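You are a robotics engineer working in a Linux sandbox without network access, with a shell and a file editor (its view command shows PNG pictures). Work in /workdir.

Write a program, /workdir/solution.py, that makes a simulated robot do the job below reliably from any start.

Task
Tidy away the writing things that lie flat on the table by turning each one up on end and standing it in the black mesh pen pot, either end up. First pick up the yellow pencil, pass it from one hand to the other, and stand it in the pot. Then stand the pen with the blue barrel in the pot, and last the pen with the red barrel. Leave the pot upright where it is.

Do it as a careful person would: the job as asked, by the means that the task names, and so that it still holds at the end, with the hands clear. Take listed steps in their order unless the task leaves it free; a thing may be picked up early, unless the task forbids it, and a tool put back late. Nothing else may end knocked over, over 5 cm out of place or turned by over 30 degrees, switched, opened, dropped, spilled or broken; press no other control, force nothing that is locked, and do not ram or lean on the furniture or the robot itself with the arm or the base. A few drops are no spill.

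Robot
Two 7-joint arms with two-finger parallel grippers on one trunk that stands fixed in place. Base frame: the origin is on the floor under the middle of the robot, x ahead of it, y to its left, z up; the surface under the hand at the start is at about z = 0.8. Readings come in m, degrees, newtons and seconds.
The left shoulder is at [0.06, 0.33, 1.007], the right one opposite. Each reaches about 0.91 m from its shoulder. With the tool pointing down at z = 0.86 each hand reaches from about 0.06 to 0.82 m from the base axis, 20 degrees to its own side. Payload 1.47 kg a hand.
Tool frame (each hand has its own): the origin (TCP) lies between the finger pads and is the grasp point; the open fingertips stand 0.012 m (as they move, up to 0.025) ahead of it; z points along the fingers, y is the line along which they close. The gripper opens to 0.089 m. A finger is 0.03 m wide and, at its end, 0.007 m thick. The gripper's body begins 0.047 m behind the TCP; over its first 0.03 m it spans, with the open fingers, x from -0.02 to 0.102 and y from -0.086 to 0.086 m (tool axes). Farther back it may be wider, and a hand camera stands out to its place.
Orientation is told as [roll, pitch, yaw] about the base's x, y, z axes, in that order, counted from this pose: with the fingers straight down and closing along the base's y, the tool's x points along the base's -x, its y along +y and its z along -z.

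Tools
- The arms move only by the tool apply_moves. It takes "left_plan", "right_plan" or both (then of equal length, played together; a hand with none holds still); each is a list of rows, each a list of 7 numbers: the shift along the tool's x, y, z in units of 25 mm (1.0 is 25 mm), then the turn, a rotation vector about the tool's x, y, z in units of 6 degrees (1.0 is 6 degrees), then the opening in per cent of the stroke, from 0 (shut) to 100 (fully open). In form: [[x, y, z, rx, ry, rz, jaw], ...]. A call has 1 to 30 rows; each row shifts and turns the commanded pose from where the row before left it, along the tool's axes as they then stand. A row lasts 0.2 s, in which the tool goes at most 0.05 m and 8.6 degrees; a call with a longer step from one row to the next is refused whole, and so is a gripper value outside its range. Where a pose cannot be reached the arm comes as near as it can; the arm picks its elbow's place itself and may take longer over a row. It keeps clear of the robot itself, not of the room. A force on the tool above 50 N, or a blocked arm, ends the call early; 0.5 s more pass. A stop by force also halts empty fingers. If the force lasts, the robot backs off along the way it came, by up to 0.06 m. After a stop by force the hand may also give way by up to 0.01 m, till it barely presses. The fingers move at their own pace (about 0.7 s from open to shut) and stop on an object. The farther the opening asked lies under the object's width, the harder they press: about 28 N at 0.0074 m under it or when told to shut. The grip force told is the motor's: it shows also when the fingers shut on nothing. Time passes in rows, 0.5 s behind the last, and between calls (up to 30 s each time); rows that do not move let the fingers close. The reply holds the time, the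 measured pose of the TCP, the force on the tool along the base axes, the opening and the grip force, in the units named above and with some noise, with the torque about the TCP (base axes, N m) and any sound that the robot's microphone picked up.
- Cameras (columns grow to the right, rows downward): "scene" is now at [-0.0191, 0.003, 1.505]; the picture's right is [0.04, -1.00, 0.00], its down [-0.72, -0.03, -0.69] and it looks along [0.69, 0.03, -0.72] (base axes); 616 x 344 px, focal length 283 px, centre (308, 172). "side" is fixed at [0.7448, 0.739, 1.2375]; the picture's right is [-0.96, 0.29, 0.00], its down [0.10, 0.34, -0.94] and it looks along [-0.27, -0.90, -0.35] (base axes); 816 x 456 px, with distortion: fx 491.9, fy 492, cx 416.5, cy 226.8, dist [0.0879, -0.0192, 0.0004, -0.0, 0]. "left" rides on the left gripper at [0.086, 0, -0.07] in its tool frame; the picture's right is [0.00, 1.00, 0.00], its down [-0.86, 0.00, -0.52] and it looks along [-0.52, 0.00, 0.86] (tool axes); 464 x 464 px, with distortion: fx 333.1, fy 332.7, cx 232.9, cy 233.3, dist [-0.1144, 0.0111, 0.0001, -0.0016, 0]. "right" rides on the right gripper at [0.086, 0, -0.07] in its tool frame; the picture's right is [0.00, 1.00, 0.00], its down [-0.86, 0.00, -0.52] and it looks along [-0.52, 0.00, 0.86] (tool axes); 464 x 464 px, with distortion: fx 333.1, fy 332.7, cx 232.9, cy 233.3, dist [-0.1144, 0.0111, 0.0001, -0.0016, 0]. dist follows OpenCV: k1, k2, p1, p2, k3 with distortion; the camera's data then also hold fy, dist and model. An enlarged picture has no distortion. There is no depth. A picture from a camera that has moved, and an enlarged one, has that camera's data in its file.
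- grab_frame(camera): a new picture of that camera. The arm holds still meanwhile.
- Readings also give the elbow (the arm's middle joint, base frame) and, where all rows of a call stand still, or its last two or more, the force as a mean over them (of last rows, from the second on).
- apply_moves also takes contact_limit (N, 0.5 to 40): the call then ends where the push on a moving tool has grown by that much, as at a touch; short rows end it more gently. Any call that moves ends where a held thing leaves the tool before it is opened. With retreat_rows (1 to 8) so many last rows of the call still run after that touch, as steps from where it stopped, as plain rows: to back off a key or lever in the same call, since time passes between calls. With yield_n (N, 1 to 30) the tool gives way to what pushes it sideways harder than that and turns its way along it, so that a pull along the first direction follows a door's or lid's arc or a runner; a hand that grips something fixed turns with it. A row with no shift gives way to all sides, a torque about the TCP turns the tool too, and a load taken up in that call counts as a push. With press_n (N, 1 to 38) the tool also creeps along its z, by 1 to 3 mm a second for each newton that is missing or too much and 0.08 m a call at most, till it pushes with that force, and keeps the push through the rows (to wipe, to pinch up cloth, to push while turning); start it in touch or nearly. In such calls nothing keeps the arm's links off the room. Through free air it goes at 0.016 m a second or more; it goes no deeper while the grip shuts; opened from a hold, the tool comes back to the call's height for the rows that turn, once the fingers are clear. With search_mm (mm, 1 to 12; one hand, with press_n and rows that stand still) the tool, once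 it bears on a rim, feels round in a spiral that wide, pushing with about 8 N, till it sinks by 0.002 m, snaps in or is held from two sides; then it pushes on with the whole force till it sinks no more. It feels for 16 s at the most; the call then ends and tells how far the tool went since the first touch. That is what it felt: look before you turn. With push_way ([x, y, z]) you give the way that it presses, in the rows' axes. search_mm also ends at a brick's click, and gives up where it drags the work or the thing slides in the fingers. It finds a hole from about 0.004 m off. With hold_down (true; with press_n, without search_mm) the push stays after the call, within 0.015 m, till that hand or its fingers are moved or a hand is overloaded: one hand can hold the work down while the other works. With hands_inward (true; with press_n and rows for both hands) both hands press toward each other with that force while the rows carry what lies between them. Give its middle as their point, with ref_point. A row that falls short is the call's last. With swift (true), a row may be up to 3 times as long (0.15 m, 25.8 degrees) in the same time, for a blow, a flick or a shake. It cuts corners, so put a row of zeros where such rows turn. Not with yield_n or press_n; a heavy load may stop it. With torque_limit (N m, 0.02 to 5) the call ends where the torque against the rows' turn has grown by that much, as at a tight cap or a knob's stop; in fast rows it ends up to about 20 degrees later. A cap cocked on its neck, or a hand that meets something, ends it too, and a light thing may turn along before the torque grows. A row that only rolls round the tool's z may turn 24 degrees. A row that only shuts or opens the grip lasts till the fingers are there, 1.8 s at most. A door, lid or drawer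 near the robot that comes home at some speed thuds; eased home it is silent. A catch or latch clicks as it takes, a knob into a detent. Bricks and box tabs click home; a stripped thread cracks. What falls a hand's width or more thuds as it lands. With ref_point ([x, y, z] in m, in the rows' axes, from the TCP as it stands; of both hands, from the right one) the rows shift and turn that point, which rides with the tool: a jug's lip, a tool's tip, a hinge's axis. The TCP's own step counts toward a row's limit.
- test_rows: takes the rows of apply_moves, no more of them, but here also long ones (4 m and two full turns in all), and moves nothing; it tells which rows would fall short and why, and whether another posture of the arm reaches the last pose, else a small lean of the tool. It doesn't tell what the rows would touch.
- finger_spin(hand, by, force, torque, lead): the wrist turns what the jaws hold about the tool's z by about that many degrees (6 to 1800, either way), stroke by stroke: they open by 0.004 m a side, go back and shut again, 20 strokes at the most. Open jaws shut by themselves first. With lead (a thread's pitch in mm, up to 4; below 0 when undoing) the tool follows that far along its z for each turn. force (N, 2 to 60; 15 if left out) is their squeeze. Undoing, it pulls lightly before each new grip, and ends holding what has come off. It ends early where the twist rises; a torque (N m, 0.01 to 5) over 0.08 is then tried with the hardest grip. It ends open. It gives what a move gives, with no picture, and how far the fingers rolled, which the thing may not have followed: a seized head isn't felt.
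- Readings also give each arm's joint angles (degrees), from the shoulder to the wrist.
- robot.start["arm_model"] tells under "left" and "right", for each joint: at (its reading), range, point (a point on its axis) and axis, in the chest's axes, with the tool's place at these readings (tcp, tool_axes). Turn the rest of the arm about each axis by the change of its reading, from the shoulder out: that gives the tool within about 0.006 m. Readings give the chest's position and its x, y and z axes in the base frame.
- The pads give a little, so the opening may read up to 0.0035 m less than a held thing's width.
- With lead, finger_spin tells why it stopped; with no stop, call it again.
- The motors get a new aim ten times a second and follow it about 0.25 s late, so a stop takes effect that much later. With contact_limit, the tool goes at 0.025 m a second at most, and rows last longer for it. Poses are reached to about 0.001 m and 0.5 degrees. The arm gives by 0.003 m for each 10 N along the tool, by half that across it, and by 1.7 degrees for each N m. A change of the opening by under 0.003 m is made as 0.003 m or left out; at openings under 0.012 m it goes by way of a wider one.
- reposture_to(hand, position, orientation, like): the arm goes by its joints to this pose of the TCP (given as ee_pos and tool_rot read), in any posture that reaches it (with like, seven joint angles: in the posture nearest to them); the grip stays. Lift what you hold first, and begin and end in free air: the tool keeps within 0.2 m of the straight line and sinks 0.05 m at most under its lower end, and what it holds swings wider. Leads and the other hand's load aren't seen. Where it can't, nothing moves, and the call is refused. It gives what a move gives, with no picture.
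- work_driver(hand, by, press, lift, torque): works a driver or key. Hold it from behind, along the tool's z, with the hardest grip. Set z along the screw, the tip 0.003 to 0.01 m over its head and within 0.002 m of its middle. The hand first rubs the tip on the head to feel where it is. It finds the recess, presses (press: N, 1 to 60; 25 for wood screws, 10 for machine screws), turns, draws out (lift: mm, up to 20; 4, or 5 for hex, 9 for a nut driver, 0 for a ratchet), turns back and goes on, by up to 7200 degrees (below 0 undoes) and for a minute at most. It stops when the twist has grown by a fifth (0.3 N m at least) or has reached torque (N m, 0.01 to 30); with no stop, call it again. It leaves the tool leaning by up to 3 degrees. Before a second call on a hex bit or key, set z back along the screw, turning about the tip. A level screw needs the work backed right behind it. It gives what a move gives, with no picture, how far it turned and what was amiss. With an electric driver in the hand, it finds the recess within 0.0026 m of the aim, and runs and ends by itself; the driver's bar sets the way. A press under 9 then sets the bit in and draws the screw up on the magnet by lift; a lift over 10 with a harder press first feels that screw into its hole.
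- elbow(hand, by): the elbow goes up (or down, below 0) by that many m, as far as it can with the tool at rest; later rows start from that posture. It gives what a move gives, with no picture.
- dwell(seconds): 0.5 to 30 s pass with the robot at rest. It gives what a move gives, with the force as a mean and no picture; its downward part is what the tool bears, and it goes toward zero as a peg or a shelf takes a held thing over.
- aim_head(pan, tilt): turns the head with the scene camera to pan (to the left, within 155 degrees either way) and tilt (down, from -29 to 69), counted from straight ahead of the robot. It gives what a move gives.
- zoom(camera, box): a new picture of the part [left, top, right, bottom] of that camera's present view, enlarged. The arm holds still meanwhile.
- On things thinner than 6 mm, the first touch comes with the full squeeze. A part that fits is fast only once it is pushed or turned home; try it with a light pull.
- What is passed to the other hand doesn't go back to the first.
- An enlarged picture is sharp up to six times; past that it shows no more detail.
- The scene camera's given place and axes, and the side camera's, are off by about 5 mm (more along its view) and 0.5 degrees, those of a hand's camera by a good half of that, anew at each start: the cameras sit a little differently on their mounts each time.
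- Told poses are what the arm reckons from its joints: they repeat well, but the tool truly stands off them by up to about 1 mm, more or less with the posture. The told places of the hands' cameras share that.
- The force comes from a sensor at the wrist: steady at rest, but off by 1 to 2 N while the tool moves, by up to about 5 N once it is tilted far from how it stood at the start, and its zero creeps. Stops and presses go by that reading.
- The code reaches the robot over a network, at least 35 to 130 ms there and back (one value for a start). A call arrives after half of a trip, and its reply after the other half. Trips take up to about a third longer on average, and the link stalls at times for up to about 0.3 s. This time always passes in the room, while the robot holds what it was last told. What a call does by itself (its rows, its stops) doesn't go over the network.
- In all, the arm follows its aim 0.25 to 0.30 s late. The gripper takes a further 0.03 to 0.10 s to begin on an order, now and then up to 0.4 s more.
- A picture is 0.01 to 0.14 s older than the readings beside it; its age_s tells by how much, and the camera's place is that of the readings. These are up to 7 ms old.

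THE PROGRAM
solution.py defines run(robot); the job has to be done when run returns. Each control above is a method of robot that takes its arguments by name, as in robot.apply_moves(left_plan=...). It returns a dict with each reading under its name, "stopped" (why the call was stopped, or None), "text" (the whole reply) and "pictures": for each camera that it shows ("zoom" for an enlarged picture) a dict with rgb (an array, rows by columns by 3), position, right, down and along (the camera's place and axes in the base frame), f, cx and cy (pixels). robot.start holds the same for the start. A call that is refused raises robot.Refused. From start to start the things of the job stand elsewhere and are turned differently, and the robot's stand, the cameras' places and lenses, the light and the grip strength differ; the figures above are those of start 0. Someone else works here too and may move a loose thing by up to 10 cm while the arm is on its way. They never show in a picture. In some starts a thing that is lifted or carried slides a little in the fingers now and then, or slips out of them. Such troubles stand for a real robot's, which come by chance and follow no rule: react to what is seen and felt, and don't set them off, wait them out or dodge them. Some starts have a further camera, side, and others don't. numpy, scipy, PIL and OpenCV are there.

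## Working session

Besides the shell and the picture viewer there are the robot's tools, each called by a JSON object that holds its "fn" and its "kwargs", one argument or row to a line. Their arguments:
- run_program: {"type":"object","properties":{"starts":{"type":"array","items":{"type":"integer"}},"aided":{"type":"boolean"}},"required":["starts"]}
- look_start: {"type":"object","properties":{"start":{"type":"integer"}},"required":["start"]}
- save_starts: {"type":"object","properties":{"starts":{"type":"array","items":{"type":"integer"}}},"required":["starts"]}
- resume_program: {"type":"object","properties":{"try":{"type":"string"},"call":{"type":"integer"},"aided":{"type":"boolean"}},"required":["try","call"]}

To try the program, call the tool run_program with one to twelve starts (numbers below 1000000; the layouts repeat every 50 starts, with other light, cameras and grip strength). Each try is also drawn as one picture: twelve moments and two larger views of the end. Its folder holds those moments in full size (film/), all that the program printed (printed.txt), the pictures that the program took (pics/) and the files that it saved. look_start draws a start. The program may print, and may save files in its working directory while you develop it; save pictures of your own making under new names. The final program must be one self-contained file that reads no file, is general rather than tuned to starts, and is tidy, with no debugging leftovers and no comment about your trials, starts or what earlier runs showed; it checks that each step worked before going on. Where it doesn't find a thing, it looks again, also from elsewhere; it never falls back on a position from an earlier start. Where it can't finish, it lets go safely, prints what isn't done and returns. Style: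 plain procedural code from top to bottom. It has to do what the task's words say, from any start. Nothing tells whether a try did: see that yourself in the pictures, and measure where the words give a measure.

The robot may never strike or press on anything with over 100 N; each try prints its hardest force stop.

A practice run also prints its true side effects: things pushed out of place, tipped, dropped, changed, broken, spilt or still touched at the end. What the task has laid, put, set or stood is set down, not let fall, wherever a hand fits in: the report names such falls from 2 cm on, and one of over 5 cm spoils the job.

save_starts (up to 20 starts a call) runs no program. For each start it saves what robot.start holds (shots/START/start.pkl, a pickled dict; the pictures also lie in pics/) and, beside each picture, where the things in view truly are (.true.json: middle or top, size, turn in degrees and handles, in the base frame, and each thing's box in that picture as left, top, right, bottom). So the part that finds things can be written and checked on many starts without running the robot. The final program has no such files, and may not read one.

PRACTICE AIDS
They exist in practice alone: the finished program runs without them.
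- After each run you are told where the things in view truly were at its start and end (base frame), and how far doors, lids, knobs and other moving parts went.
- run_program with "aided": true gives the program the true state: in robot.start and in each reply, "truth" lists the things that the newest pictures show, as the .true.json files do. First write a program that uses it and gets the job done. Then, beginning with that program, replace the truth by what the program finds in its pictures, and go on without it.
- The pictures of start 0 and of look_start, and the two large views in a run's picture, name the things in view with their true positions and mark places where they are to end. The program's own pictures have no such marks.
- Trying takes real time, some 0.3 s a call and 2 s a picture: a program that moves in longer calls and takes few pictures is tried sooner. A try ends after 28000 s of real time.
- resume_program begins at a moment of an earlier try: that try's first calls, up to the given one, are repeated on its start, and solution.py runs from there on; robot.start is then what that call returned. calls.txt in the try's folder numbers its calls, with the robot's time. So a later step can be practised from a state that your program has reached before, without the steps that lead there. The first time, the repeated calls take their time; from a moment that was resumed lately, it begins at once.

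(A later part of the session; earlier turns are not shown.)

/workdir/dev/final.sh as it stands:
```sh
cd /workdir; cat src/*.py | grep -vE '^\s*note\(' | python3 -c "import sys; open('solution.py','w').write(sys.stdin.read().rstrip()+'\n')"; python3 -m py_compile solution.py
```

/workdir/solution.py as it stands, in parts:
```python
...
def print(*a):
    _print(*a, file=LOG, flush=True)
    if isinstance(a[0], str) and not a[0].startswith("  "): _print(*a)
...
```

```bash
cd /workdir && python3 dev/brief.py 026; grep -c NOWAY runs/02[3-6]_*/log.txt | grep -v ":0"; bash dev/final.sh; sed -n 1,75p solution.py
```

```text
026_start172 P:rakeL7 P:rakeL6 P:rakeL6 MOVED:pencil[0. P:gripL1 P:gripL0 pass1 st1 HOLDERR98 st0 STOP62:stand_in_pot:the held thing |slipP right hand. B:shiftR8 B:shiftR7 B:gripR2 B:gripR1 st6 st5 rel15 R:gripL1 R:gripL0 st7 st6 rel20 |OK
026_start183 P:rakeL6 P:rakeL6 MOVED:pencil[0. P:gripL2 P:gripL1 pass2 st2 st1 rel6 B:gripR1 B:gripR0 st5 SLID(-3.25,0) st4 rel8 R:gripR1 R:gripR0 st5 st5 st5 SLID(-4,2) st4 SLID(-5,2) st4 STOP150:stand_in_pot:TOUCH rel11 |OK
026_start185 P:gripL1 P:gripL0 pass1 st1 st0 rel8 B:gripL1 B:gripL1 st5 st5 rel17 R:gripL1 R:gripL0 st6 st5 rel13 |OK
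026_start186 P:gripL1 P:gripL0 pass1 st2 st1 rel5 B:gripL3 B:gripL1 st6 SLID(-3.5,0) st4 rel7 R:gripR1 R:gripR0 st6 SLID(4.25,-4) HOLDERR6 st5 rel4 |OK
026_start187 P:gripR1 P:gripR0 pass1 SLID(0,4) st1 STOP46:bring_over_pot:the held thing |slipP left hand. P:gripL1 P:gripL0 st1 st0 rel7 B:rakeR7 B:rakeR7 MOVED:bluebal B:shiftR7 B:shiftR6 B:gripR1 B:gripR0 st6 st5 rel5 R:gripR1 R:gripR0 st6 st5 rel13 |OK
026_start188 P:gripL1 P:gripL0 pass1 STOP38:pass_over:the held thing |slipP left hand. P:gripL0 P:gripL0 pass1 STOP53:pass_over:the held thing |slipP left hand. P:gripL1 P:gripL0 pass1 HOLDERR4 SLID(-0.25,-6) st2 SLID(0,-8) HOLDERR6 st1 rel4 B:gripR4 B:gripR3 st7 st5 rel16 R:gripL1 R:gripL0 st5 SLID(-4.25,2) st4 rel10 |OK
026_start189 P:gripL1 P:gripL0 pass1 st2 st1 rel6 B:gripR1 B:gripR0 st6 st5 rel7 R:gripL3 R:gripL2 R:gripL1 st5 SLID(-3.25,2) st4 rel13 |OK
026_start201 P:gripL7 P:shiftL7 P:shiftL6 P:gripL1 P:gripL0 pass1 st2 st1 rel7 B:rakeL6 B:gripL5 B:gripL4 st4 st4 rel7 R:gripR2 REPO R:gripR1 st5 st4 rel16 |OK
026_start205 P:gripL6 P:gripL6 pass3 st2 st1 rel11 B:gripR2 B:gripR1 st6 st5 rel19 R:gripL2 R:gripL1 SLID(-9,-0) HOLDERR4 st5 st6 st5 rel21 |OK
026_start208 P:gripL5 P:gripL4 STOP27:pick_up:the held thing |slipP left hand. P:gripL4 P:gripL4 pass2 STOP41:pass_over:the held thing |slipP left hand. P:gripL1 P:gripL0 pass1 SLID(-1.25,8) HOLDERR7 SLID(0,-10) st2 SLID(-0.5,-10) st1 STOP74:stand_in_pot:the held thing |slipP right hand. B:rakeR10 B:rakeR10 MOVED:bluebal B:gripR2 B:gripR1 st5 st4 rel7 R:gripR1 R:gripR0 st6 st6 rel20 |OK
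026_start210 P:gripL1 P:gripL0 pass1 st2 st2 rel9 B:gripR2 B:gripR1 st6 st5 st5 rel23 R:gripR1 R:gripR1 REPO R:gripR0 st7 HOLDERR4 st5 rel25 |OK
026_start230 P:gripL1 P:gripL0 P:gripL0 pass1 st1 st0 rel9 B:shiftR13 B:shiftR15 B:gripR0 B:gripR0 st5 st4 rel8 R:gripR2 R:gripR1 st6 st6 rel20 |OK
"""Stand the pencil (passed from hand to hand), the blue pen and the red pen in the mesh pot.

A writing thing is called a stick here; its pose is its middle and the way to its point.
It is gripped near one end by a tilted hand, with its long part in view of the hand's camera.
Half a turn of the wrist then hangs it upright, so that it can be lowered into the pot.
What is known of the room and of the hands is kept in one dict, the job, which run() lays out.
Lengths are in m; angles are in degrees unless they come from np.radians.
"""
import itertools

import cv2
import numpy as np
from scipy.spatial.transform import Rotation

TABLE_Z = 0.8
UP = np.array([0.0, 0.0, 1.0])
TOOL_DOWN = np.diag([-1.0, 1.0, -1.0])
SIDE = {"left": 1.0, "right": -1.0}
OTHER = {"left": "right", "right": "left"}

STROKE = 0.089
FINGER_END = 0.025
FINGER_HALF = 0.015
FINGER_THICK = 0.007
PAD_CORNER = np.array([-0.01, 0.0, 0.02])           # about where the pads hold a stick
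CAMERA_PLACE = np.array([0.086, 0.0, -0.07])
CAMERA_TILT = 31                                    # of its view, toward the fingers
CAMERA_CLEAR_VIEW = np.array([-0.4, 0.0, 0.92])     # from a hand's camera, past the fingertips

POT_RADIUS = 0.039
POT_HEIGHT = 0.098
POT_FLOOR = 0.004

ELBOW_STRAIGHT = 35                     # the elbow joint's angle when the arm is all but stretched
UPPER_ARM = np.array([0.15, 0.37])      # about where the left upper arm is, seen from above, when parked
BOX_MARGIN = 0.02                       # kept round tall things, whose place is known only roughly
TILTS = {25: 0.5, 35: 0.0, 45: 0.3}     # tilts of the hand against a stick, and their costs
TAKE_DEPTH = 0.012                      # how deep the taking hand's pads reach round the pencil
TAKE_OPENING = 0.032
LAY_OPENING = 0.03                      # frees a stick on the table
SET_OPENING = 0.02                      # frees a stick in the pot
SET_GAPS = (0.005, 0.010)               # between a stick's foot and the pot's floor as it is let go
HOVER = POT_HEIGHT + 0.015              # the way down from over the rim
RAKE_OPENING = 0.05                     # while one finger draws a stick along the table
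RAKE_STROKES = (-0.08, -0.04, 0.04, 0.08)
RAKE_TILTS = (-40, -30, -15, 15, 30, 45, 55, 63)
DETOUR_COST = 6.0                       # of moving a stick into the open before gripping it

# Ways to set a stick in the pot: how far from the middle it meets the floor and the rim's level,
# both counted the way it leans, and the cost. The first ones lean it on the rim, where it stays put.
SETTINGS = np.array([(0.008, 0.029, 0.0), (0.016, 0.029, 0.3), (0.023, 0.029, 0.8),
                     (-0.005, 0.005, 1.5), (-0.022, -0.016, 2.0)])

# The desk's cluttered ends, as boxes (lowest and highest corner) that the arms stay out of.
DESK_ENDS = [np.array([[0.2, 0.66, TABLE_Z], [1.2, 1.2, TABLE_Z + 0.24]]),
             np.array([[0.2, -1.2, TABLE_Z], [1.2, -0.6, TABLE_Z + 0.1]])]

# Places along each stick, counted from its middle toward its point: its ends, the coloured barrel, a pen's
# white lettering and black rubber, the pencil's ferrule and wooden cone, and the "holds" where it is gripped.
# "edge" is the share of its full colour below which the barrel is taken to have ended.
PEN = {"radius": 0.005, "ends": (-0.072, 0.065), "barrel": (-0.063, 0.014), "lettering": (-0.028, 0.001),
       "rubber": (0.016, 0.050), "holds": (-0.050, 0.041), "edge": 0.33}
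STICKS = {
    "pencil": {"radius": 0.004, "ends": (-0.086, 0.086), "barrel": (-0.062, 0.072),
               "ferrule": -0.069, "cone": 0.076, "holds": (-0.052, 0.055), "edge": 0.52},
    "blue pen": PEN,
    "red pen": PEN,
}


# ---------------------------------------------------------------- geometry

def unit(v):
    return v / np.maximum(np.linalg.norm(v, axis=-1, keepdims=True), 1e-9)
```

```bash
cd /workdir && grep -E "# held|# hold|zoom .*(pass_over|bring_over_pot|grip_and)|# release" runs/026_start188/log.txt | sed -n 13,32p | cut -c1-200; echo; grep -E "# held|# hold|zoom .*(pass_over|bring_over_pot|grip_and)|# release" runs/026_start208/log.txt | sed -n 8,26p | cut -c1-200;  grep -E "# held|# hold|zoom .*(pass_over|bring_over_pot|grip_and)|# release" runs/026_start186/log.txt | tail -11 | cut -c1-200
```

```text
67 zoom left view 26 put_away>pass_over
  # held pencil full 1 ends [0.0005 0] swing -0.25 slide 0 skew -0.005 misfit 0.0002 cost 0.0003 
  # hold left tilt 35.2 mid [32.2 0.3 53.5] elev 0.1 TRUE mid [32.8 -0.3 54.7] tilt 19 z [0.859, 0.868]
72 zoom left view 27 put_away>pass_over
73 zoom scene view 28 put_away>pass_over
  # held pencil full 1 ends [0.001 0.0105] swing 1.75 slide 0.003 skew -0.01 misfit 0.0032 cost -0.0118 
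  # hold left tilt 33.2 mid [30.8 0.5 50.3] elev -2.0 TRUE mid [32.9 -0.8 54.6] tilt 19 z [0.875, 0.885]
82 zoom right view 29 stand_in_pot>bring_over_pot
  # held pencil full 1 ends [-0.0055 -0.006] swing -0.25 slide -0.0055 skew 0 misfit 0 cost 0.0015 
  # hold right tilt 45.2 mid [26.2 0 49.7] elev -2.3 TRUE mid [25.4 0.6 52.3] tilt 20 z [0.875, 0.885]
85 zoom right view 30 stand_in_pot>bring_over_pot
86 zoom left view 31 stand_in_pot>bring_over_pot
87 zoom scene view 32 stand_in_pot>bring_over_pot
  # held pencil full 1 ends [-0.005 -0.0075] swing 0 slide -0.0075 skew 0.005 misfit 0.001 cost -0.0662 
  # hold right tilt 44.9 mid [25 0.2 48.2] elev -77.5 TRUE mid [25.2 -0.2 53.7] tilt 78 z [0.92, 1.089]
  # release right tilt 44.9 mid [25 0.2 48.2] elev -77.2 TRUE mid [25.2 0.2 53.2] tilt 77 z [0.804, 0.974]
110 zoom right view 39 pick_up>grip_and_lift
  # held blue pen full 1 ends [-0.0005 -0.0015] swing 0 slide -0.0005 skew -0.005 misfit 0.0004 cost 0.0005 
112 zoom right view 40 stand_in_pot>bring_over_pot
  # held blue pen full 1 ends [0 -0.0015] swing 0 slide 0 skew -0.02 misfit 0.0006 cost 0.0006 

52 zoom left view 15 pick_up>grip_and_lift
  # held pencil full 1 ends [0.001 0.0115] swing 0 slide 0.001 skew 0 misfit 0.0043 cost 0.0046 
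54 zoom left view 16 put_away>pass_over
  # held pencil full 1 ends [0.0005 0.012] swing 0 slide 0.0005 skew 0 misfit 0.0047 cost 0.0049 
  # hold left tilt 35.0 mid [31.9 0 53] elev -0.3 TRUE mid [31.1 0.6 54.8] tilt 20 z [0.858, 0.868]
59 zoom left view 17 put_away>pass_over
60 zoom scene view 18 put_away>pass_over
  # held pencil full 1 ends [0.0095 0.012] swing -1.25 slide 0.008 skew 0.01 misfit 0.0016 cost -0.0186 
  # hold left tilt 36.2 mid [25.2 -0.5 49.5] elev 1.5 TRUE mid [31.9 0.1 54.8] tilt 19 z [0.872, 0.884]
68 zoom right view 19 stand_in_pot>bring_over_pot
  # held pencil full 1 ends [-0.01 -0.01] swing 0 slide -0.01 skew 0.005 misfit 0 cost 0.0025 
  # hold right tilt 45.2 mid [22.7 0.2 47.3] elev 1.5 TRUE mid [23.6 0.4 48.7] tilt 20 z [0.872, 0.884]
70 zoom right view 20 stand_in_pot>bring_over_pot
71 zoom left view 21 stand_in_pot>bring_over_pot
72 zoom scene view 22 stand_in_pot>bring_over_pot
  # held pencil full 1 ends [0.02 -0.0105] swing -0.5 slide -0.0095 skew 0 misfit 0.0017 cost -0.0436 
  # hold right tilt 45.7 mid [22.8 0 47.9] elev -78.2 TRUE mid [23.7 0.2 48.5] tilt 81 z [0.919, 1.09]
103 zoom right view 31 pick_up>grip_and_lift
  # held blue pen full 1 ends [0 0] swing 0 slide 0 skew 0 misfit 0 cost 0 
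107 zoom right view 33 pick_up>grip_and_lift
  # held red pen full 1 ends [-0.0005 -0.002] swing 0 slide -0.002 skew -0.005 misfit 0.0006 cost 0.0011 
109 zoom right view 34 stand_in_pot>bring_over_pot
  # held red pen full 1 ends [-0.0005 -0.002] swing 0 slide -0.002 skew 0.005 misfit 0.0006 cost 0.0011 
  # hold right tilt 45.0 mid [22.5 0.2 55.4] elev -0.5 TRUE mid [21.5 -0.8 58.4] tilt 0 z [0.859, 0.869]
112 zoom right view 35 stand_in_pot>bring_over_pot
113 zoom left view 36 stand_in_pot>bring_over_pot
114 zoom scene view 37 stand_in_pot>bring_over_pot
  # held red pen full 1 ends [0.026 -0.002] swing 4.25 slide -0.0035 skew 0 misfit 0.0017 cost -0.0357 
  # hold right tilt 40.8 mid [23.8 0 51.8] elev -79.7 TRUE mid [23.7 -0.5 57.4] tilt 84 z [0.919, 1.049]
  # release right tilt 40.8 mid [23.8 0 51.8] elev -84.1 TRUE mid [24.2 -0.3 57] tilt 88 z [0.804, 0.934]
```

```bash
cd /workdir && grep -nE "truth|pickle|open\(|import os|note\(|dbg|start [0-9]" solution.py; python3 - <<'E'
import re
s=open('/workdir/solution.py').read()
print([s[:m.start()].count('\n') for m in re.finditer(r'\n{4,}',s)], [s[:m.start()].count('\n') for m in re.finditer(r'[^\n]\n{1,2}(def |# ------)',s) if not s[:m.start()+1].split('\n')[-1].startswith('# ---')], len(re.findall(r' +\n',s)))
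E
sed -n '/^def standing_pose/,$p' solution.py
```

```text
[] [] 0
def standing_pose(job, hand, plan):
    """The pose that puts the held stick, as it now sits in the hand, where the plan has it."""
    tilt, foot = long_part(job["held"][hand])
    tool = plan["frame"] @ turn("y", tilt)
    return job["pot"] + plan["spot"] - tool @ foot, tool


def bring_over_pot(job, hand):
    """Hang the held stick over the pot, till a picture shows both where the plan needs them. The plan, or None."""
    for arrivals in range(6):
        view, side_views = hand_view(job, hand), []
        if arrivals:
            side_views = [hand_view(job, OTHER[hand], 0.4), scene_view(job, job["pot"] + (HOVER + 0.07) * UP, 0.16)]
            if pot_has_moved(job, side_views[0]):
                lay_down(job, hand)
                return None
        if not check_hold(job, hand, view, side_views):
            return None
        plan = plan_stand(job, hand, job["held"][hand])
        if not np.isfinite(plan["cost"]):
            return None
        tcp, tool = standing_pose(job, hand, plan)
        if arrivals and is_at(job, hand, tcp + HOVER * UP, tool, 0.012, 5):
            return plan
        if not travel(job, hand, tcp + HOVER * UP, tool):
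            return None
    return None


def stand_in_pot(job, hand):
    """Lower the held stick into the pot and let go just over its floor; if it does not get there, lift it again."""
    plan = bring_over_pot(job, hand)
    if plan is None:
        return
    tcp, tool = standing_pose(job, hand, plan)
    for height, step, limit in ((HOVER, 0.005, 4), (0.02, 0.005, 3), (0, 0.0015, 2)):
        if not move(job, hand, [(tcp + height * UP, tool)], step=step, contact_limit=limit):
            break
    moved = pot_has_moved(job, hand_view(job, OTHER[hand], 0.55))
    if moved or hand not in job["held"] or pose_of(job, hand)[0][2] > tcp[2] + 0.01:
        job["blocked"].append(plan["spot"])
        move(job, hand, [(tcp + HOVER * UP, tool)], step=0.01)
        if moved and hand in job["held"]:
            lay_down(job, hand)
        return
    del job["held"][hand]
    set_fingers(job, hand, SET_OPENING)
    shift(job, hand, 0.012 * UP - 0.015 * tool[:, 2], step=0.005)
    shift(job, hand, 0.06 * UP - 0.04 * tool[:, 2], step=0.02)


def put_away(job, name):
    """Work on one stick, from whatever state it is in, till it is seen standing in the pot."""
    setbacks = 0
    for _ in range(30):
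        hands = [job["passed"][name]] if name in job["passed"] else list(SIDE)
        to_pass = name == "pencil" and name not in job["passed"]
        holder = next(iter(job["held"]), None)
        if holder is None or lost_load(job, holder):
            setbacks = 0
            locate(job, name)
            if name in job["lying"]:
                pick_up(job, name, hands, to_pass)
        elif setbacks == 2:
            lay_down(job, holder)
            if not job["held"]:
                look_into_pot(job)
        elif to_pass:
            setbacks = 0 if pass_over(job, holder, name) else setbacks + 1
        else:
            stand_in_pot(job, holder)
            setbacks += 1
            if not job["held"]:
                look_into_pot(job)
        if name in job["standing"]:
            return
    raise RuntimeError(f"the {name} would not go into the pot")


def let_go(job, hand):
    """Lay down what the hand holds; if it cannot get to a good place for that, lower it where it is."""
    lay_down(job, hand)
    if hand in job["held"]:
        shift(job, hand, (TABLE_Z - pose_of(job, hand)[0][2]) * UP, step=0.003, contact_limit=3)
        release_on_table(job, hand)


def run(robot):
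    job = {
        "robot": robot,
        "arms": robot.start["arm_model"],
        "now": robot.start,                                 # the latest readings
        "opening": dict.fromkeys(SIDE, STROKE),             # as last asked of each hand
        "scene": None,                                      # the head's whole picture
        "shift": {camera: np.zeros(3) for camera in (*SIDE, "scene")},      # from each camera's told place
        "clearness": dict.fromkeys(SIDE, 0.45),             # what a new measure of that shift has to beat
        "pot": np.array([2.0, 0.0, TABLE_Z]),               # out of the way till it has been found
        "boxes": [],                                        # round tall things on the table
        "margin": BOX_MARGIN,
        "lying": {},                                        # by name, the sticks' poses on the table
        "standing": {},                                     # and in the pot
        "held": {},                                         # by hand, a stick's name and pose in the tool frame
        "as gripped": None,                                 # the same, when the fingers closed
        "lifted": set(),
        "passed": {},                                       # by name, the hand that a stick was passed to
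        "blocked": [],                                      # spots in the pot that the stick did not get down to
        "missed": {hand: [] for hand in SIDE},              # poses that were of no use
    }
    try:
        survey(job)
        for name in 2 * list(STICKS):                       # the second round is for any that came out again
            if name not in job["standing"]:
                job["blocked"], job["missed"] = [], {hand: [] for hand in SIDE}
                put_away(job, name)
    except (RuntimeError, robot.Refused) as trouble:
        print(f"Cannot go on: {trouble}.")
    for hand in list(job["held"]):
        let_go(job, hand)
    for hand in SIDE:
        park(job, hand)
    left_over = [name for name in STICKS if name not in job["standing"]]
    print("Not in the pot: " + ", ".join(left_over) if left_over else "All three stand in the pot.")
    if "pencil" not in job["passed"]:
        print("The pencil was not passed from one hand to the other.")
```

{"fn": "run_program", "kwargs": {
  "starts": [40,41,42,43,44,45,46,47,48,49],
  "aided": false
}}

```text
start 40: the program ran to its end; ended at 253 s after 133 calls; force stops 0; side effects: none; picture: runs/027_start40/film.png
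truly, at the start (base frame, m): pencil middle [0.542, 0.376, 0.804], turned 177.0 degrees; pen pot middle [0.595, 0.046, 0.849], turned 170.0 degrees; blue ballpoint pen middle [0.539, -0.104, 0.805], turned -134.0 degrees; red ballpoint pen middle [0.4, -0.089, 0.805], turned -126.0 degrees; lab request pad middle [0.461, 0.615, 0.805], turned -84.0 degrees; screen cloth middle [0.392, 0.79, 0.801], its own corners [[0.312, 0.865, 0.801], [0.319, 0.72, 0.801], [0.464, 0.72, 0.801], [0.457, 0.864, 0.801]], 100% lying open; ink pad lid middle [0.574, 0.805, 0.814], turned to -0.0 degrees (shut 0.0, open 115.0); teal clipboard latch middle [0.776, -0.048, 1.063], turned to -0.0 degrees (shut 0.0, open 30.0); ink pad middle [0.576, 0.805, 0.805], turned -90.0 degrees
truly, at the end (base frame, m): pencil middle [0.61, 0.042, 0.875], turned 177.0 degrees; pen pot middle [0.595, 0.046, 0.849], turned 170.0 degrees; blue ballpoint pen middle [0.608, 0.072, 0.878], turned 68.0 degrees; red ballpoint pen middle [0.596, 0.018, 0.869], turned 82.0 degrees; visit form middle [0.445, -0.442, 0.8], its own corners [[0.309, -0.329, 0.8], [0.302, -0.545, 0.801], [0.581, -0.555, 0.8], [0.588, -0.339, 0.8]], 100% lying open; lab request pad middle [0.461, 0.615, 0.805], turned -84.0 degrees; rubber stamp middle [0.666, 0.685, 0.839], turned -82.0 degrees; charging dock middle [0.695, -0.65, 0.823], turned -90.0 degrees
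truly, parts that move: ink pad lid turns from 0 (shut) to 115 (open) degrees: -0 at the start, -0 to -0 on the way, -0 at the end; teal clipboard latch turns from 0 (shut) to 30 (open) degrees: -0 at the start, -0 to -0 on the way, -0 at the end; teal clipboard clip turns from 0 (shut) to 50 (open) degrees: -0 at the start, -0 to -0 on the way, -0 at the end; teal clipboard lid turns from 0 (shut) to 110 (open) degrees: 91.1 at the start, 91.1 to 91.1 on the way, 91.1 at the end; blue pen button slides from 0 (shut) to 5 (open) mm: -0 at the start, -0 to -0 on the way, -0 at the end; teal clipboard pen flap turns from 0 (shut) to 91 (open) degrees: -0 at the start, -0 to -0 on the way, -0 at the end; red pen button slides from 0 (shut) to 5 (open) mm: -0 at the start, -0 to -0 on the way, -0 at the end; black pen button slides from 0 (shut) to 5 (open) mm: -0 at the start, -0 to -0 on the way, -0 at the end
All three stand in the pot.

start 41: the program ran to its end; ended at 327 s after 168 calls; force stops 0; side effects: none; picture: runs/027_start41/film.png
truly, at the start (base frame, m): pencil middle [0.672, 0.414, 0.804], turned -3.0 degrees; pen pot middle [0.803, 0.012, 0.849], turned -85.0 degrees; blue ballpoint pen middle [0.782, -0.084, 0.805], turned -4.0 degrees; red ballpoint pen middle [0.676, -0.182, 0.805], turned 32.0 degrees; red pen button middle [0.617, -0.219, 0.805], slid to -0.0 (shut 0.0, open 0.005)
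truly, at the end (base frame, m): pencil middle [0.797, 0.029, 0.876], turned 83.0 degrees; pen pot middle [0.803, 0.012, 0.849], turned -85.0 degrees; blue ballpoint pen middle [0.798, 0.005, 0.859], turned -23.0 degrees; red ballpoint pen middle [0.805, 0.013, 0.861], turned -15.0 degrees; visit form middle [0.545, -0.442, 0.8], its own corners [[0.409, -0.329, 0.8], [0.402, -0.545, 0.801], [0.681, -0.555, 0.8], [0.688, -0.339, 0.8]], 100% lying open; lab request pad middle [0.669, 0.615, 0.805], turned -84.0 degrees
truly, parts that move: red pen button slides from 0 (shut) to 5 (open) mm: -0 at the start, -0 to -0 on the way, -0 at the end; teal clipboard latch turns from 0 (shut) to 30 (open) degrees: -0 at the start, -0 to -0 on the way, -0 at the end; teal clipboard lid turns from 0 (shut) to 110 (open) degrees: 91.1 at the start, 91 to 91.1 on the way, 91 at the end; teal clipboard clip turns from 0 (shut) to 50 (open) degrees: -0 at the start, -0 to -0 on the way, -0 at the end; blue pen button slides from 0 (shut) to 5 (open) mm: -0 at the start, -0 to -0 on the way, -0 at the end; black pen button slides from 0 (shut) to 5 (open) mm: -0 at the start, -0 to -0 on the way, -0 at the end; teal clipboard pen flap turns from 0 (shut) to 91 (open) degrees: -0 at the start, -0 to -0 on the way, -0 at the end; left top drawer slides from 0 (shut) to 420 (open) mm: 0 at the start, 0 to 0 on the way, 0 at the end
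The pencil slipped out of the right hand.
Cannot go on: the red pen was not found.
Not in the pot: red pen

start 42: the program ran to its end; ended at 260 s after 119 calls; force stops 0; side effects: none; picture: runs/027_start42/film.png
truly, at the start (base frame, m): pencil middle [0.51, 0.196, 0.804], turned -155.0 degrees; pen pot middle [0.64, -0.001, 0.849], turned -87.0 degrees; blue ballpoint pen middle [0.639, -0.157, 0.805], turned 160.0 degrees; red ballpoint pen middle [0.498, -0.136, 0.805], turned 10.0 degrees; red pen button middle [0.429, -0.148, 0.805], slid to -0.0 (shut 0.0, open 0.005)
truly, at the end (base frame, m): pencil middle [0.639, 0.015, 0.875], turned -78.0 degrees; pen pot middle [0.64, -0.001, 0.849], turned -87.0 degrees; blue ballpoint pen middle [0.665, 0.016, 0.878], turned 40.0 degrees; red ballpoint pen middle [0.64, -0.008, 0.858], turned 159.0 degrees; visit form middle [0.445, -0.492, 0.8], its own corners [[0.309, -0.379, 0.8], [0.302, -0.595, 0.801], [0.581, -0.605, 0.8], [0.588, -0.389, 0.8]], 100% lying open; lab request pad middle [0.474, 0.565, 0.805], turned -84.0 degrees; rubber stamp middle [0.679, 0.635, 0.839], turned -82.0 degrees; teal clipboard latch middle [0.776, -0.098, 1.063], turned to -0.0 degrees (shut 0.0, open 30.0); surface cleaner bottle trigger middle [0.771, 0.796, 0.98], turned to -0.0 degrees (shut 0.0, open 20.0)
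truly, parts that move: red pen button slides from 0 (shut) to 5 (open) mm: -0 at the start, -0 to -0 on the way, -0 at the end; teal clipboard clip turns from 0 (shut) to 50 (open) degrees: -0 at the start, -0 to -0 on the way, -0 at the end; surface cleaner bottle trigger turns from 0 (shut) to 20 (open) degrees: -0 at the start, -0 to -0 on the way, -0 at the end; teal clipboard latch turns from 0 (shut) to 30 (open) degrees: -0 at the start, -0 to -0 on the way, -0 at the end; teal clipboard lid turns from 0 (shut) to 110 (open) degrees: 91.1 at the start, 91.1 to 91.1 on the way, 91.1 at the end; blue pen button slides from 0 (shut) to 5 (open) mm: -0 at the start, -0 to -0 on the way, -0 at the end; teal clipboard pen flap turns from 0 (shut) to 91 (open) degrees: -0 at the start, -0 to -0 on the way, -0 at the end
The pencil slipped out of the right hand.
All three stand in the pot.

start 43: the program ran to its end; ended at 275 s after 127 calls; force stops 0; side effects: none; picture: runs/027_start43/film.png
truly, at the start (base frame, m): pencil middle [0.59, 0.257, 0.804], turned -143.0 degrees; pen pot middle [0.741, 0.089, 0.849], turned -68.0 degrees; blue ballpoint pen middle [0.737, -0.085, 0.805], turned 32.0 degrees; red ballpoint pen middle [0.558, -0.016, 0.805], turned -43.0 degrees; red pen button middle [0.506, 0.03, 0.805], slid to -0.0 (shut 0.0, open 0.005)
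truly, at the end (base frame, m): pencil middle [0.757, 0.083, 0.875], turned 130.0 degrees; pen pot middle [0.741, 0.089, 0.849], turned -68.0 degrees; blue ballpoint pen middle [0.738, 0.083, 0.858], turned 137.0 degrees; red ballpoint pen middle [0.74, 0.063, 0.867], turned 156.0 degrees; visit form middle [0.495, -0.442, 0.8], its own corners [[0.359, -0.329, 0.8], [0.352, -0.545, 0.801], [0.631, -0.555, 0.8], [0.638, -0.339, 0.8]], 100% lying open; lab request pad middle [0.599, 0.615, 0.805], turned -84.0 degrees; charging dock middle [0.745, -0.65, 0.823], turned -90.0 degrees
truly, parts that move: red pen button slides from 0 (shut) to 5 (open) mm: -0 at the start, -0 to -0 on the way, -0 at the end; teal clipboard latch turns from 0 (shut) to 30 (open) degrees: -0 at the start, -0 to -0 on the way, -0 at the end; blue pen button slides from 0 (shut) to 5 (open) mm: -0 at the start, -0 to -0 on the way, -0 at the end; teal clipboard clip turns from 0 (shut) to 50 (open) degrees: -0 at the start, -0 to -0 on the way, -0 at the end; teal clipboard lid turns from 0 (shut) to 110 (open) degrees: 91.1 at the start, 91.1 to 91.1 on the way, 91.1 at the end; black pen button slides from 0 (shut) to 5 (open) mm: -0 at the start, -0 to -0 on the way, -0 at the end; teal clipboard pen flap turns from 0 (shut) to 91 (open) degrees: -0 at the start, -0 to -0 on the way, -0 at the end
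All three stand in the pot.

start 44: the program ran to its end; ended at 262 s after 127 calls; force stops 0; side effects: none; picture: runs/027_start44/film.png
truly, at the start (base frame, m): pencil middle [0.577, 0.084, 0.804], turned -102.0 degrees; pen pot middle [0.692, 0.03, 0.849], turned 6.0 degrees; blue ballpoint pen middle [0.629, -0.118, 0.805], turned 59.0 degrees; red ballpoint pen middle [0.44, -0.116, 0.805], turned 164.0 degrees; red pen button middle [0.507, -0.135, 0.805], slid to -0.0 (shut 0.0, open 0.005); blue pen button middle [0.594, -0.179, 0.805], slid to -0.0 (shut 0.0, open 0.005); visit form middle [0.495, -0.392, 0.8], its own corners [[0.359, -0.279, 0.8], [0.352, -0.495, 0.801], [0.631, -0.505, 0.8], [0.638, -0.289, 0.8]], 100% lying open
truly, at the end (base frame, m): pencil middle [0.713, 0.032, 0.879], turned 9.0 degrees; pen pot middle [0.692, 0.03, 0.849], turned 6.0 degrees; blue ballpoint pen middle [0.693, 0.022, 0.858], turned 175.0 degrees; red ballpoint pen middle [0.694, 0.06, 0.878], turned 89.0 degrees; visit form middle [0.495, -0.392, 0.8], its own corners [[0.359, -0.279, 0.8], [0.352, -0.495, 0.801], [0.631, -0.505, 0.8], [0.638, -0.289, 0.8]], 100% lying open; charging dock middle [0.745, -0.6, 0.823], turned -90.0 degrees; lab request pad middle [0.525, 0.665, 0.805], turned -84.0 degrees; teal clipboard clip middle [0.81, 0.147, 0.941], turned to -0.0 degrees (shut 0.0, open 50.0); lined note sheet middle [0.49, -0.652, 0.8], its own corners [[0.345, -0.552, 0.801], [0.356, -0.767, 0.8], [0.635, -0.753, 0.8], [0.624, -0.537, 0.8]], 100% lying open
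truly, parts that move: red pen button slides from 0 (shut) to 5 (open) mm: -0 at the start, -0 to -0 on the way, -0 at the end; blue pen button slides from 0 (shut) to 5 (open) mm: -0 at the start, -0 to -0 on the way, -0 at the end; teal clipboard clip turns from 0 (shut) to 50 (open) degrees: -0 at the start, -0 to -0 on the way, -0 at the end; teal clipboard latch turns from 0 (shut) to 30 (open) degrees: -0 at the start, -0 to -0 on the way, -0 at the end; teal clipboard lid turns from 0 (shut) to 110 (open) degrees: 91.1 at the start, 91.1 to 91.1 on the way, 91.1 at the end; black pen button slides from 0 (shut) to 5 (open) mm: -0 at the start, -0 to -0 on the way, -0 at the end; teal clipboard pen flap turns from 0 (shut) to 91 (open) degrees: -0 at the start, -0 to -0 on the way, -0 at the end
All three stand in the pot.

start 45: the program ran to its end; ended at 293 s after 140 calls; force stops 0; side effects: none; picture: runs/027_start45/film.png
truly, at the start (base frame, m): pencil middle [0.729, 0.34, 0.804], turned -27.0 degrees; pen pot middle [0.738, 0.06, 0.849], turned 102.0 degrees; blue ballpoint pen middle [0.728, -0.041, 0.805], turned -11.0 degrees; red ballpoint pen middle [0.623, 0.024, 0.805], turned 94.0 degrees; screen cloth middle [0.442, 0.79, 0.801], its own corners [[0.362, 0.865, 0.801], [0.369, 0.72, 0.801], [0.514, 0.72, 0.801], [0.507, 0.864, 0.801]], 100% lying open; lab request pad middle [0.581, 0.615, 0.805], turned -84.0 degrees; red pen button middle [0.629, -0.046, 0.805], slid to -0.0 (shut 0.0, open 0.005)
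truly, at the end (base frame, m): pencil middle [0.75, 0.049, 0.876], turned -28.0 degrees; pen pot middle [0.738, 0.06, 0.849], turned 102.0 degrees; blue ballpoint pen middle [0.742, 0.064, 0.859], turned 155.0 degrees; red ballpoint pen middle [0.75, 0.086, 0.878], turned 63.0 degrees; visit form middle [0.495, -0.442, 0.8], its own corners [[0.359, -0.329, 0.8], [0.352, -0.545, 0.801], [0.631, -0.555, 0.8], [0.638, -0.339, 0.8]], 100% lying open; lab request pad middle [0.581, 0.615, 0.805], turned -84.0 degrees; charging dock middle [0.745, -0.65, 0.823], turned -90.0 degrees
truly, parts that move: red pen button slides from 0 (shut) to 5 (open) mm: -0 at the start, -0 to -0 on the way, -0 at the end; teal clipboard latch turns from 0 (shut) to 30 (open) degrees: -0 at the start, -0 to -0 on the way, -0 at the end; teal clipboard lid turns from 0 (shut) to 110 (open) degrees: 91.1 at the start, 91.1 to 91.1 on the way, 91.1 at the end; teal clipboard clip turns from 0 (shut) to 50 (open) degrees: -0 at the start, -0 to -0 on the way, -0 at the end; blue pen button slides from 0 (shut) to 5 (open) mm: -0 at the start, -0 to -0 on the way, -0 at the end; teal clipboard pen flap turns from 0 (shut) to 91 (open) degrees: -0 at the start, -0 to -0 on the way, -0 at the end; black pen button slides from 0 (shut) to 5 (open) mm: -0 at the start, -0 to -0 on the way, -0 at the end; left top drawer slides from 0 (shut) to 420 (open) mm: 0 at the start, 0 to 0 on the way, 0 at the end
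The pencil slipped out of the left hand.
All three stand in the pot.

start 46: the program ran to its end; ended at 267 s after 128 calls; force stops 0; side effects: none; picture: runs/027_start46/film.png
truly, at the start (base frame, m): pencil middle [0.609, 0.058, 0.804], turned 26.0 degrees; pen pot middle [0.689, -0.046, 0.849], turned 91.0 degrees; blue ballpoint pen middle [0.571, -0.07, 0.805], turned -7.0 degrees; red ballpoint pen middle [0.408, -0.102, 0.805], turned 62.0 degrees; red pen button middle [0.376, -0.164, 0.805], slid to -0.0 (shut 0.0, open 0.005); visit form middle [0.445, -0.392, 0.8], its own corners [[0.309, -0.279, 0.8], [0.302, -0.495, 0.801], [0.581, -0.505, 0.8], [0.588, -0.289, 0.8]], 100% lying open; blue pen button middle [0.502, -0.062, 0.805], slid to -0.0 (shut 0.0, open 0.005)
truly, at the end (base frame, m): pencil middle [0.705, -0.072, 0.887], turned -55.0 degrees; pen pot middle [0.689, -0.046, 0.849], turned 91.0 degrees; blue ballpoint pen middle [0.717, -0.047, 0.869], turned -179.0 degrees; red ballpoint pen middle [0.702, -0.02, 0.878], turned 60.0 degrees; visit form middle [0.445, -0.392, 0.8], its own corners [[0.309, -0.279, 0.8], [0.302, -0.495, 0.801], [0.581, -0.505, 0.8], [0.588, -0.289, 0.8]], 100% lying open; charging dock middle [0.695, -0.6, 0.823], turned -90.0 degrees; teal clipboard clip middle [0.76, 0.147, 0.941], turned to -0.0 degrees (shut 0.0, open 50.0); lab request pad middle [0.465, 0.665, 0.805], turned -84.0 degrees; lined note sheet middle [0.44, -0.652, 0.8], its own corners [[0.295, -0.552, 0.801], [0.306, -0.767, 0.8], [0.585, -0.753, 0.8], [0.574, -0.537, 0.8]], 100% lying open
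truly, parts that move: red pen button slides from 0 (shut) to 5 (open) mm: -0 at the start, -0 to -0 on the way, -0 at the end; blue pen button slides from 0 (shut) to 5 (open) mm: -0 at the start, -0 to -0 on the way, -0 at the end; teal clipboard clip turns from 0 (shut) to 50 (open) degrees: -0 at the start, -0 to -0 on the way, -0 at the end; teal clipboard latch turns from 0 (shut) to 30 (open) degrees: -0 at the start, -0 to -0 on the way, -0 at the end; teal clipboard lid turns from 0 (shut) to 110 (open) degrees: 91.1 at the start, 91.1 to 91.1 on the way, 91.1 at the end; black pen button slides from 0 (shut) to 5 (open) mm: -0 at the start, -0 to -0 on the way, -0 at the end; teal clipboard pen flap turns from 0 (shut) to 91 (open) degrees: -0 at the start, -0 to -0 on the way, -0 at the end
All three stand in the pot.

start 47: the program ran to its end; ended at 257 s after 124 calls; force stops 0; side effects: none; picture: runs/027_start47/film.png
truly, at the start (base frame, m): pencil middle [0.706, 0.417, 0.804], turned 115.0 degrees; pen pot middle [0.614, 0.189, 0.849], turned 165.0 degrees; blue ballpoint pen middle [0.639, -0.085, 0.805], turned 71.0 degrees; red ballpoint pen middle [0.474, -0.033, 0.805], turned -132.0 degrees; lab request pad middle [0.476, 0.665, 0.805], turned -84.0 degrees; screen cloth middle [0.392, 0.84, 0.801], its own corners [[0.312, 0.915, 0.801], [0.319, 0.77, 0.801], [0.464, 0.77, 0.801], [0.457, 0.914, 0.801]], 100% lying open; teal clipboard latch middle [0.776, 0.002, 1.063], turned to -0.0 degrees (shut 0.0, open 30.0)
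truly, at the end (base frame, m): pencil middle [0.622, 0.175, 0.875], turned 138.0 degrees; pen pot middle [0.614, 0.189, 0.849], turned 165.0 degrees; blue ballpoint pen middle [0.637, 0.181, 0.867], turned 101.0 degrees; red ballpoint pen middle [0.634, 0.194, 0.864], turned 132.0 degrees; red pen button middle [0.651, 0.174, 0.928], slid to -0.0 (shut 0.0, open 0.005); blue pen button middle [0.641, 0.164, 0.934], slid to -0.0 (shut 0.0, open 0.005); visit form middle [0.445, -0.392, 0.8], its own corners [[0.309, -0.279, 0.8], [0.302, -0.495, 0.801], [0.581, -0.505, 0.8], [0.588, -0.289, 0.8]], 100% lying open; teal clipboard clip middle [0.76, 0.147, 0.941], turned to -0.0 degrees (shut 0.0, open 50.0); charging dock middle [0.695, -0.6, 0.823], turned -90.0 degrees; lab request pad middle [0.476, 0.665, 0.805], turned -84.0 degrees; lined note sheet middle [0.44, -0.652, 0.8], its own corners [[0.295, -0.552, 0.801], [0.306, -0.767, 0.8], [0.585, -0.753, 0.8], [0.574, -0.537, 0.8]], 100% lying open; rubber stamp middle [0.681, 0.735, 0.839], turned -82.0 degrees
truly, parts that move: teal clipboard latch turns from 0 (shut) to 30 (open) degrees: -0 at the start, -0 to -0 on the way, -0 at the end; teal clipboard clip turns from 0 (shut) to 50 (open) degrees: -0 at the start, -0 to -0 on the way, -0 at the end; teal clipboard lid turns from 0 (shut) to 110 (open) degrees: 91.1 at the start, 91.1 to 91.1 on the way, 91.1 at the end; red pen button slides from 0 (shut) to 5 (open) mm: -0 at the start, -0 to -0 on the way, -0 at the end; blue pen button slides from 0 (shut) to 5 (open) mm: -0 at the start, -0 to -0 on the way, -0 at the end; black pen button slides from 0 (shut) to 5 (open) mm: -0 at the start, -0 to -0 on the way, -0 at the end; left top drawer slides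 from 0 (shut) to 420 (open) mm: 0 at the start, 0 to 0 on the way, 0 at the end; ink pad lid turns from 0 (shut) to 115 (open) degrees: -0 at the start, -0 to -0 on the way, -0 at the end
All three stand in the pot.

start 48: the program ran to its end; ended at 268 s after 132 calls; force stops 0; side effects: none; picture: runs/027_start48/film.png
truly, at the start (base frame, m): pencil middle [0.694, 0.271, 0.804], turned -18.0 degrees; pen pot middle [0.677, 0.066, 0.849], turned -146.0 degrees; blue ballpoint pen middle [0.513, -0.003, 0.805], turned 166.0 degrees; red ballpoint pen middle [0.464, -0.115, 0.805], turned -45.0 degrees; red pen button middle [0.414, -0.067, 0.805], slid to -0.0 (shut 0.0, open 0.005); teal clipboard latch middle [0.776, -0.048, 1.063], turned to -0.0 degrees (shut 0.0, open 30.0)
truly, at the end (base frame, m): pencil middle [0.707, 0.067, 0.888], turned 10.0 degrees; pen pot middle [0.676, 0.064, 0.849], turned -146.0 degrees; blue ballpoint pen middle [0.695, 0.052, 0.875], turned -36.0 degrees; red ballpoint pen middle [0.662, 0.035, 0.875], turned -103.0 degrees; visit form middle [0.445, -0.442, 0.8], its own corners [[0.309, -0.329, 0.8], [0.302, -0.545, 0.801], [0.581, -0.555, 0.8], [0.588, -0.339, 0.8]], 100% lying open; lab request pad middle [0.455, 0.615, 0.805], turned -84.0 degrees; rubber stamp middle [0.66, 0.685, 0.839], turned -82.0 degrees; charging dock middle [0.695, -0.65, 0.823], turned -90.0 degrees; teal clipboard clip middle [0.76, 0.097, 0.941], turned to -0.0 degrees (shut 0.0, open 50.0)
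truly, parts that move: red pen button slides from 0 (shut) to 5 (open) mm: -0 at the start, -0 to -0 on the way, -0 at the end; teal clipboard latch turns from 0 (shut) to 30 (open) degrees: -0 at the start, -0 to -0 on the way, -0 at the end; teal clipboard clip turns from 0 (shut) to 50 (open) degrees: -0 at the start, -0 to -0 on the way, -0 at the end; teal clipboard lid turns from 0 (shut) to 110 (open) degrees: 91.1 at the start, 91.1 to 91.1 on the way, 91.1 at the end; teal clipboard pen flap turns from 0 (shut) to 91 (open) degrees: -0 at the start, -0 to -0 on the way, -0 at the end; blue pen button slides from 0 (shut) to 5 (open) mm: -0 at the start, -0 to -0 on the way, -0 at the end; black pen button slides from 0 (shut) to 5 (open) mm: -0 at the start, -0 to -0 on the way, -0 at the end; left top drawer slides from 0 (shut) to 420 (open) mm: 0 at the start, 0 to 0 on the way, 0 at the end
All three stand in the pot.

start 49: the program ran to its end; ended at 289 s after 130 calls; force stops 0; side effects: none; picture: runs/027_start49/film.png
truly, at the start (base frame, m): pencil middle [0.588, 0.36, 0.804], turned 167.0 degrees; pen pot middle [0.712, 0.103, 0.849], turned -93.0 degrees; blue ballpoint pen middle [0.583, 0.046, 0.805], turned 13.0 degrees; red ballpoint pen middle [0.429, -0.027, 0.805], turned 157.0 degrees; red pen button middle [0.494, -0.053, 0.805], slid to -0.0 (shut 0.0, open 0.005); teal clipboard latch middle [0.776, -0.048, 1.063], turned to -0.0 degrees (shut 0.0, open 30.0); blue pen button middle [0.516, 0.03, 0.805], slid to -0.0 (shut 0.0, open 0.005)
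truly, at the end (base frame, m): pencil middle [0.707, 0.087, 0.875], turned 99.0 degrees; pen pot middle [0.712, 0.103, 0.849], turned -93.0 degrees; blue ballpoint pen middle [0.7, 0.112, 0.861], turned 21.0 degrees; red ballpoint pen middle [0.708, 0.119, 0.869], turned 153.0 degrees; visit form middle [0.445, -0.442, 0.8], its own corners [[0.309, -0.329, 0.8], [0.302, -0.545, 0.801], [0.581, -0.555, 0.8], [0.588, -0.339, 0.8]], 100% lying open; lab request pad middle [0.554, 0.615, 0.805], turned -84.0 degrees; blue pen button middle [0.669, 0.101, 0.922], slid to -0.0 (shut 0.0, open 0.005); charging dock middle [0.695, -0.65, 0.823], turned -90.0 degrees; teal clipboard clip middle [0.76, 0.097, 0.941], turned to -0.0 degrees (shut 0.0, open 50.0); rubber stamp middle [0.759, 0.685, 0.839], turned -82.0 degrees
truly, parts that move: red pen button slides from 0 (shut) to 5 (open) mm: -0 at the start, -0 to -0 on the way, -0 at the end; teal clipboard latch turns from 0 (shut) to 30 (open) degrees: -0 at the start, -0 to -0 on the way, -0 at the end; blue pen button slides from 0 (shut) to 5 (open) mm: -0 at the start, -0 to -0 on the way, -0 at the end; teal clipboard clip turns from 0 (shut) to 50 (open) degrees: -0 at the start, -0 to -0 on the way, -0 at the end; teal clipboard lid turns from 0 (shut) to 110 (open) degrees: 91.1 at the start, 91.1 to 91.1 on the way, 91.1 at the end; teal clipboard pen flap turns from 0 (shut) to 91 (open) degrees: -0 at the start, -0 to -0 on the way, -0 at the end; black pen button slides from 0 (shut) to 5 (open) mm: -0 at the start, -0 to -0 on the way, -0 at the end; left top drawer slides from 0 (shut) to 420 (open) mm: 0 at the start, 0 to 0 on the way, 0 at the end
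All three stand in the pot.
```

View /workdir/runs/027_start41/film.png

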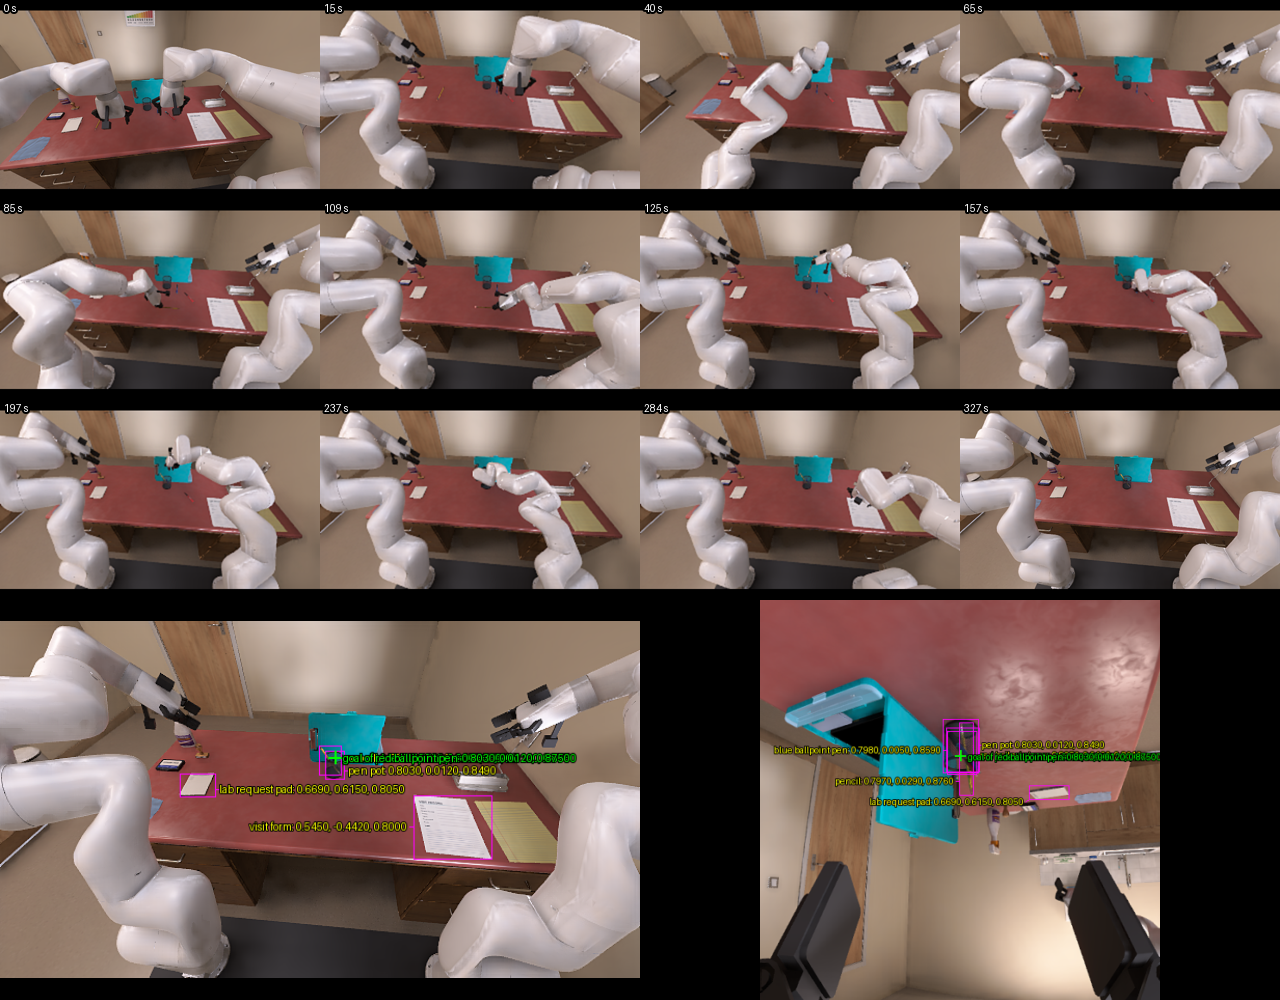

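```bash
cd /workdir && cp solution.py solution_v27.txt; ls runs/027_start41 runs/027_start41/film; ls runs/027_start41/pics | grep png | tr '\n' ' '; tail -62 runs/027_start41/calls.txt | cut -c1-110 | head -24
```

```text
runs/027_start41:
calls.txt
film
film.png
pics
printed.txt
solution.py

runs/027_start41/film:
00_0s.png
01_15s.png
02_40s.png
03_65s.png
04_85s.png
05_109s.png
06_125s.png
07_157s.png
08_197s.png
09_237s.png
10_284s.png
11_327s.png
000_left.png 000_right.png 000_scene.png 000_side.png 002_scene.png 003_zoom.png 009_zoom.png 015_zoom.png 016_zoom.png 017_zoom.png 021_zoom.png 022_zoom.png 023_zoom.png 024_zoom.png 025_zoom.png 026_zoom.png 027_zoom.png 030_zoom.png 031_zoom.png 037_zoom.png 045_zoom.png 048_zoom.png 054_zoom.png 055_zoom.png 066_zoom.png 070_zoom.png 071_zoom.png 072_zoom.png 076_zoom.png 082_zoom.png 083_zoom.png 084_zoom.png 085_zoom.png 089_zoom.png 097_zoom.png 099_zoom.png 103_zoom.png 104_zoom.png 105_zoom.png 110_zoom.png 117_zoom.png 118_zoom.png 119_zoom.png 120_zoom.png 124_zoom.png 131_zoom.png 134_zoom.png 137_zoom.png 138_zoom.png 139_zoom.png 144_zoom.png 152_zoom.png 153_zoom.png 154_zoom.png 155_zoom.png 156_zoom.png 157_zoom.png 158_zoom.png 159_zoom.png 160_zoom.png 163_zoom.png 164_zoom.png 165_zoom.png 166_zoom.png 167_zoom.png 168_zoom.png 170_zoom.png 172_zoom.png 174_zoom.png 177_zoom.png 180_zoom.png 182_zoom.png 185_zoom.png 187_zoom.png 189_zoom.png 190_zoom.png 191_zoom.png 195_zoom.png 196_zoom.png 197_zoom.png 107 219.0 s apply_moves
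108 219.1 s zoom
109 220.9 s apply_moves
110 221.0 s zoom
111 228.5 s apply_moves
112 230.1 s apply_moves
113 230.2 s zoom
114 230.2 s zoom
115 230.3 s zoom
116 232.1 s apply_moves
117 236.7 s apply_moves
118 240.3 s apply_moves
119 240.3 s zoom
120 241.9 s apply_moves
121 243.7 s apply_moves
122 245.4 s apply_moves
123 252.5 s apply_moves
124 253.3 s apply_moves
125 255.3 s apply_moves
126 255.3 s zoom
127 255.5 s zoom
128 255.6 s zoom
129 257.5 s zoom
130 257.8 s zoom
```

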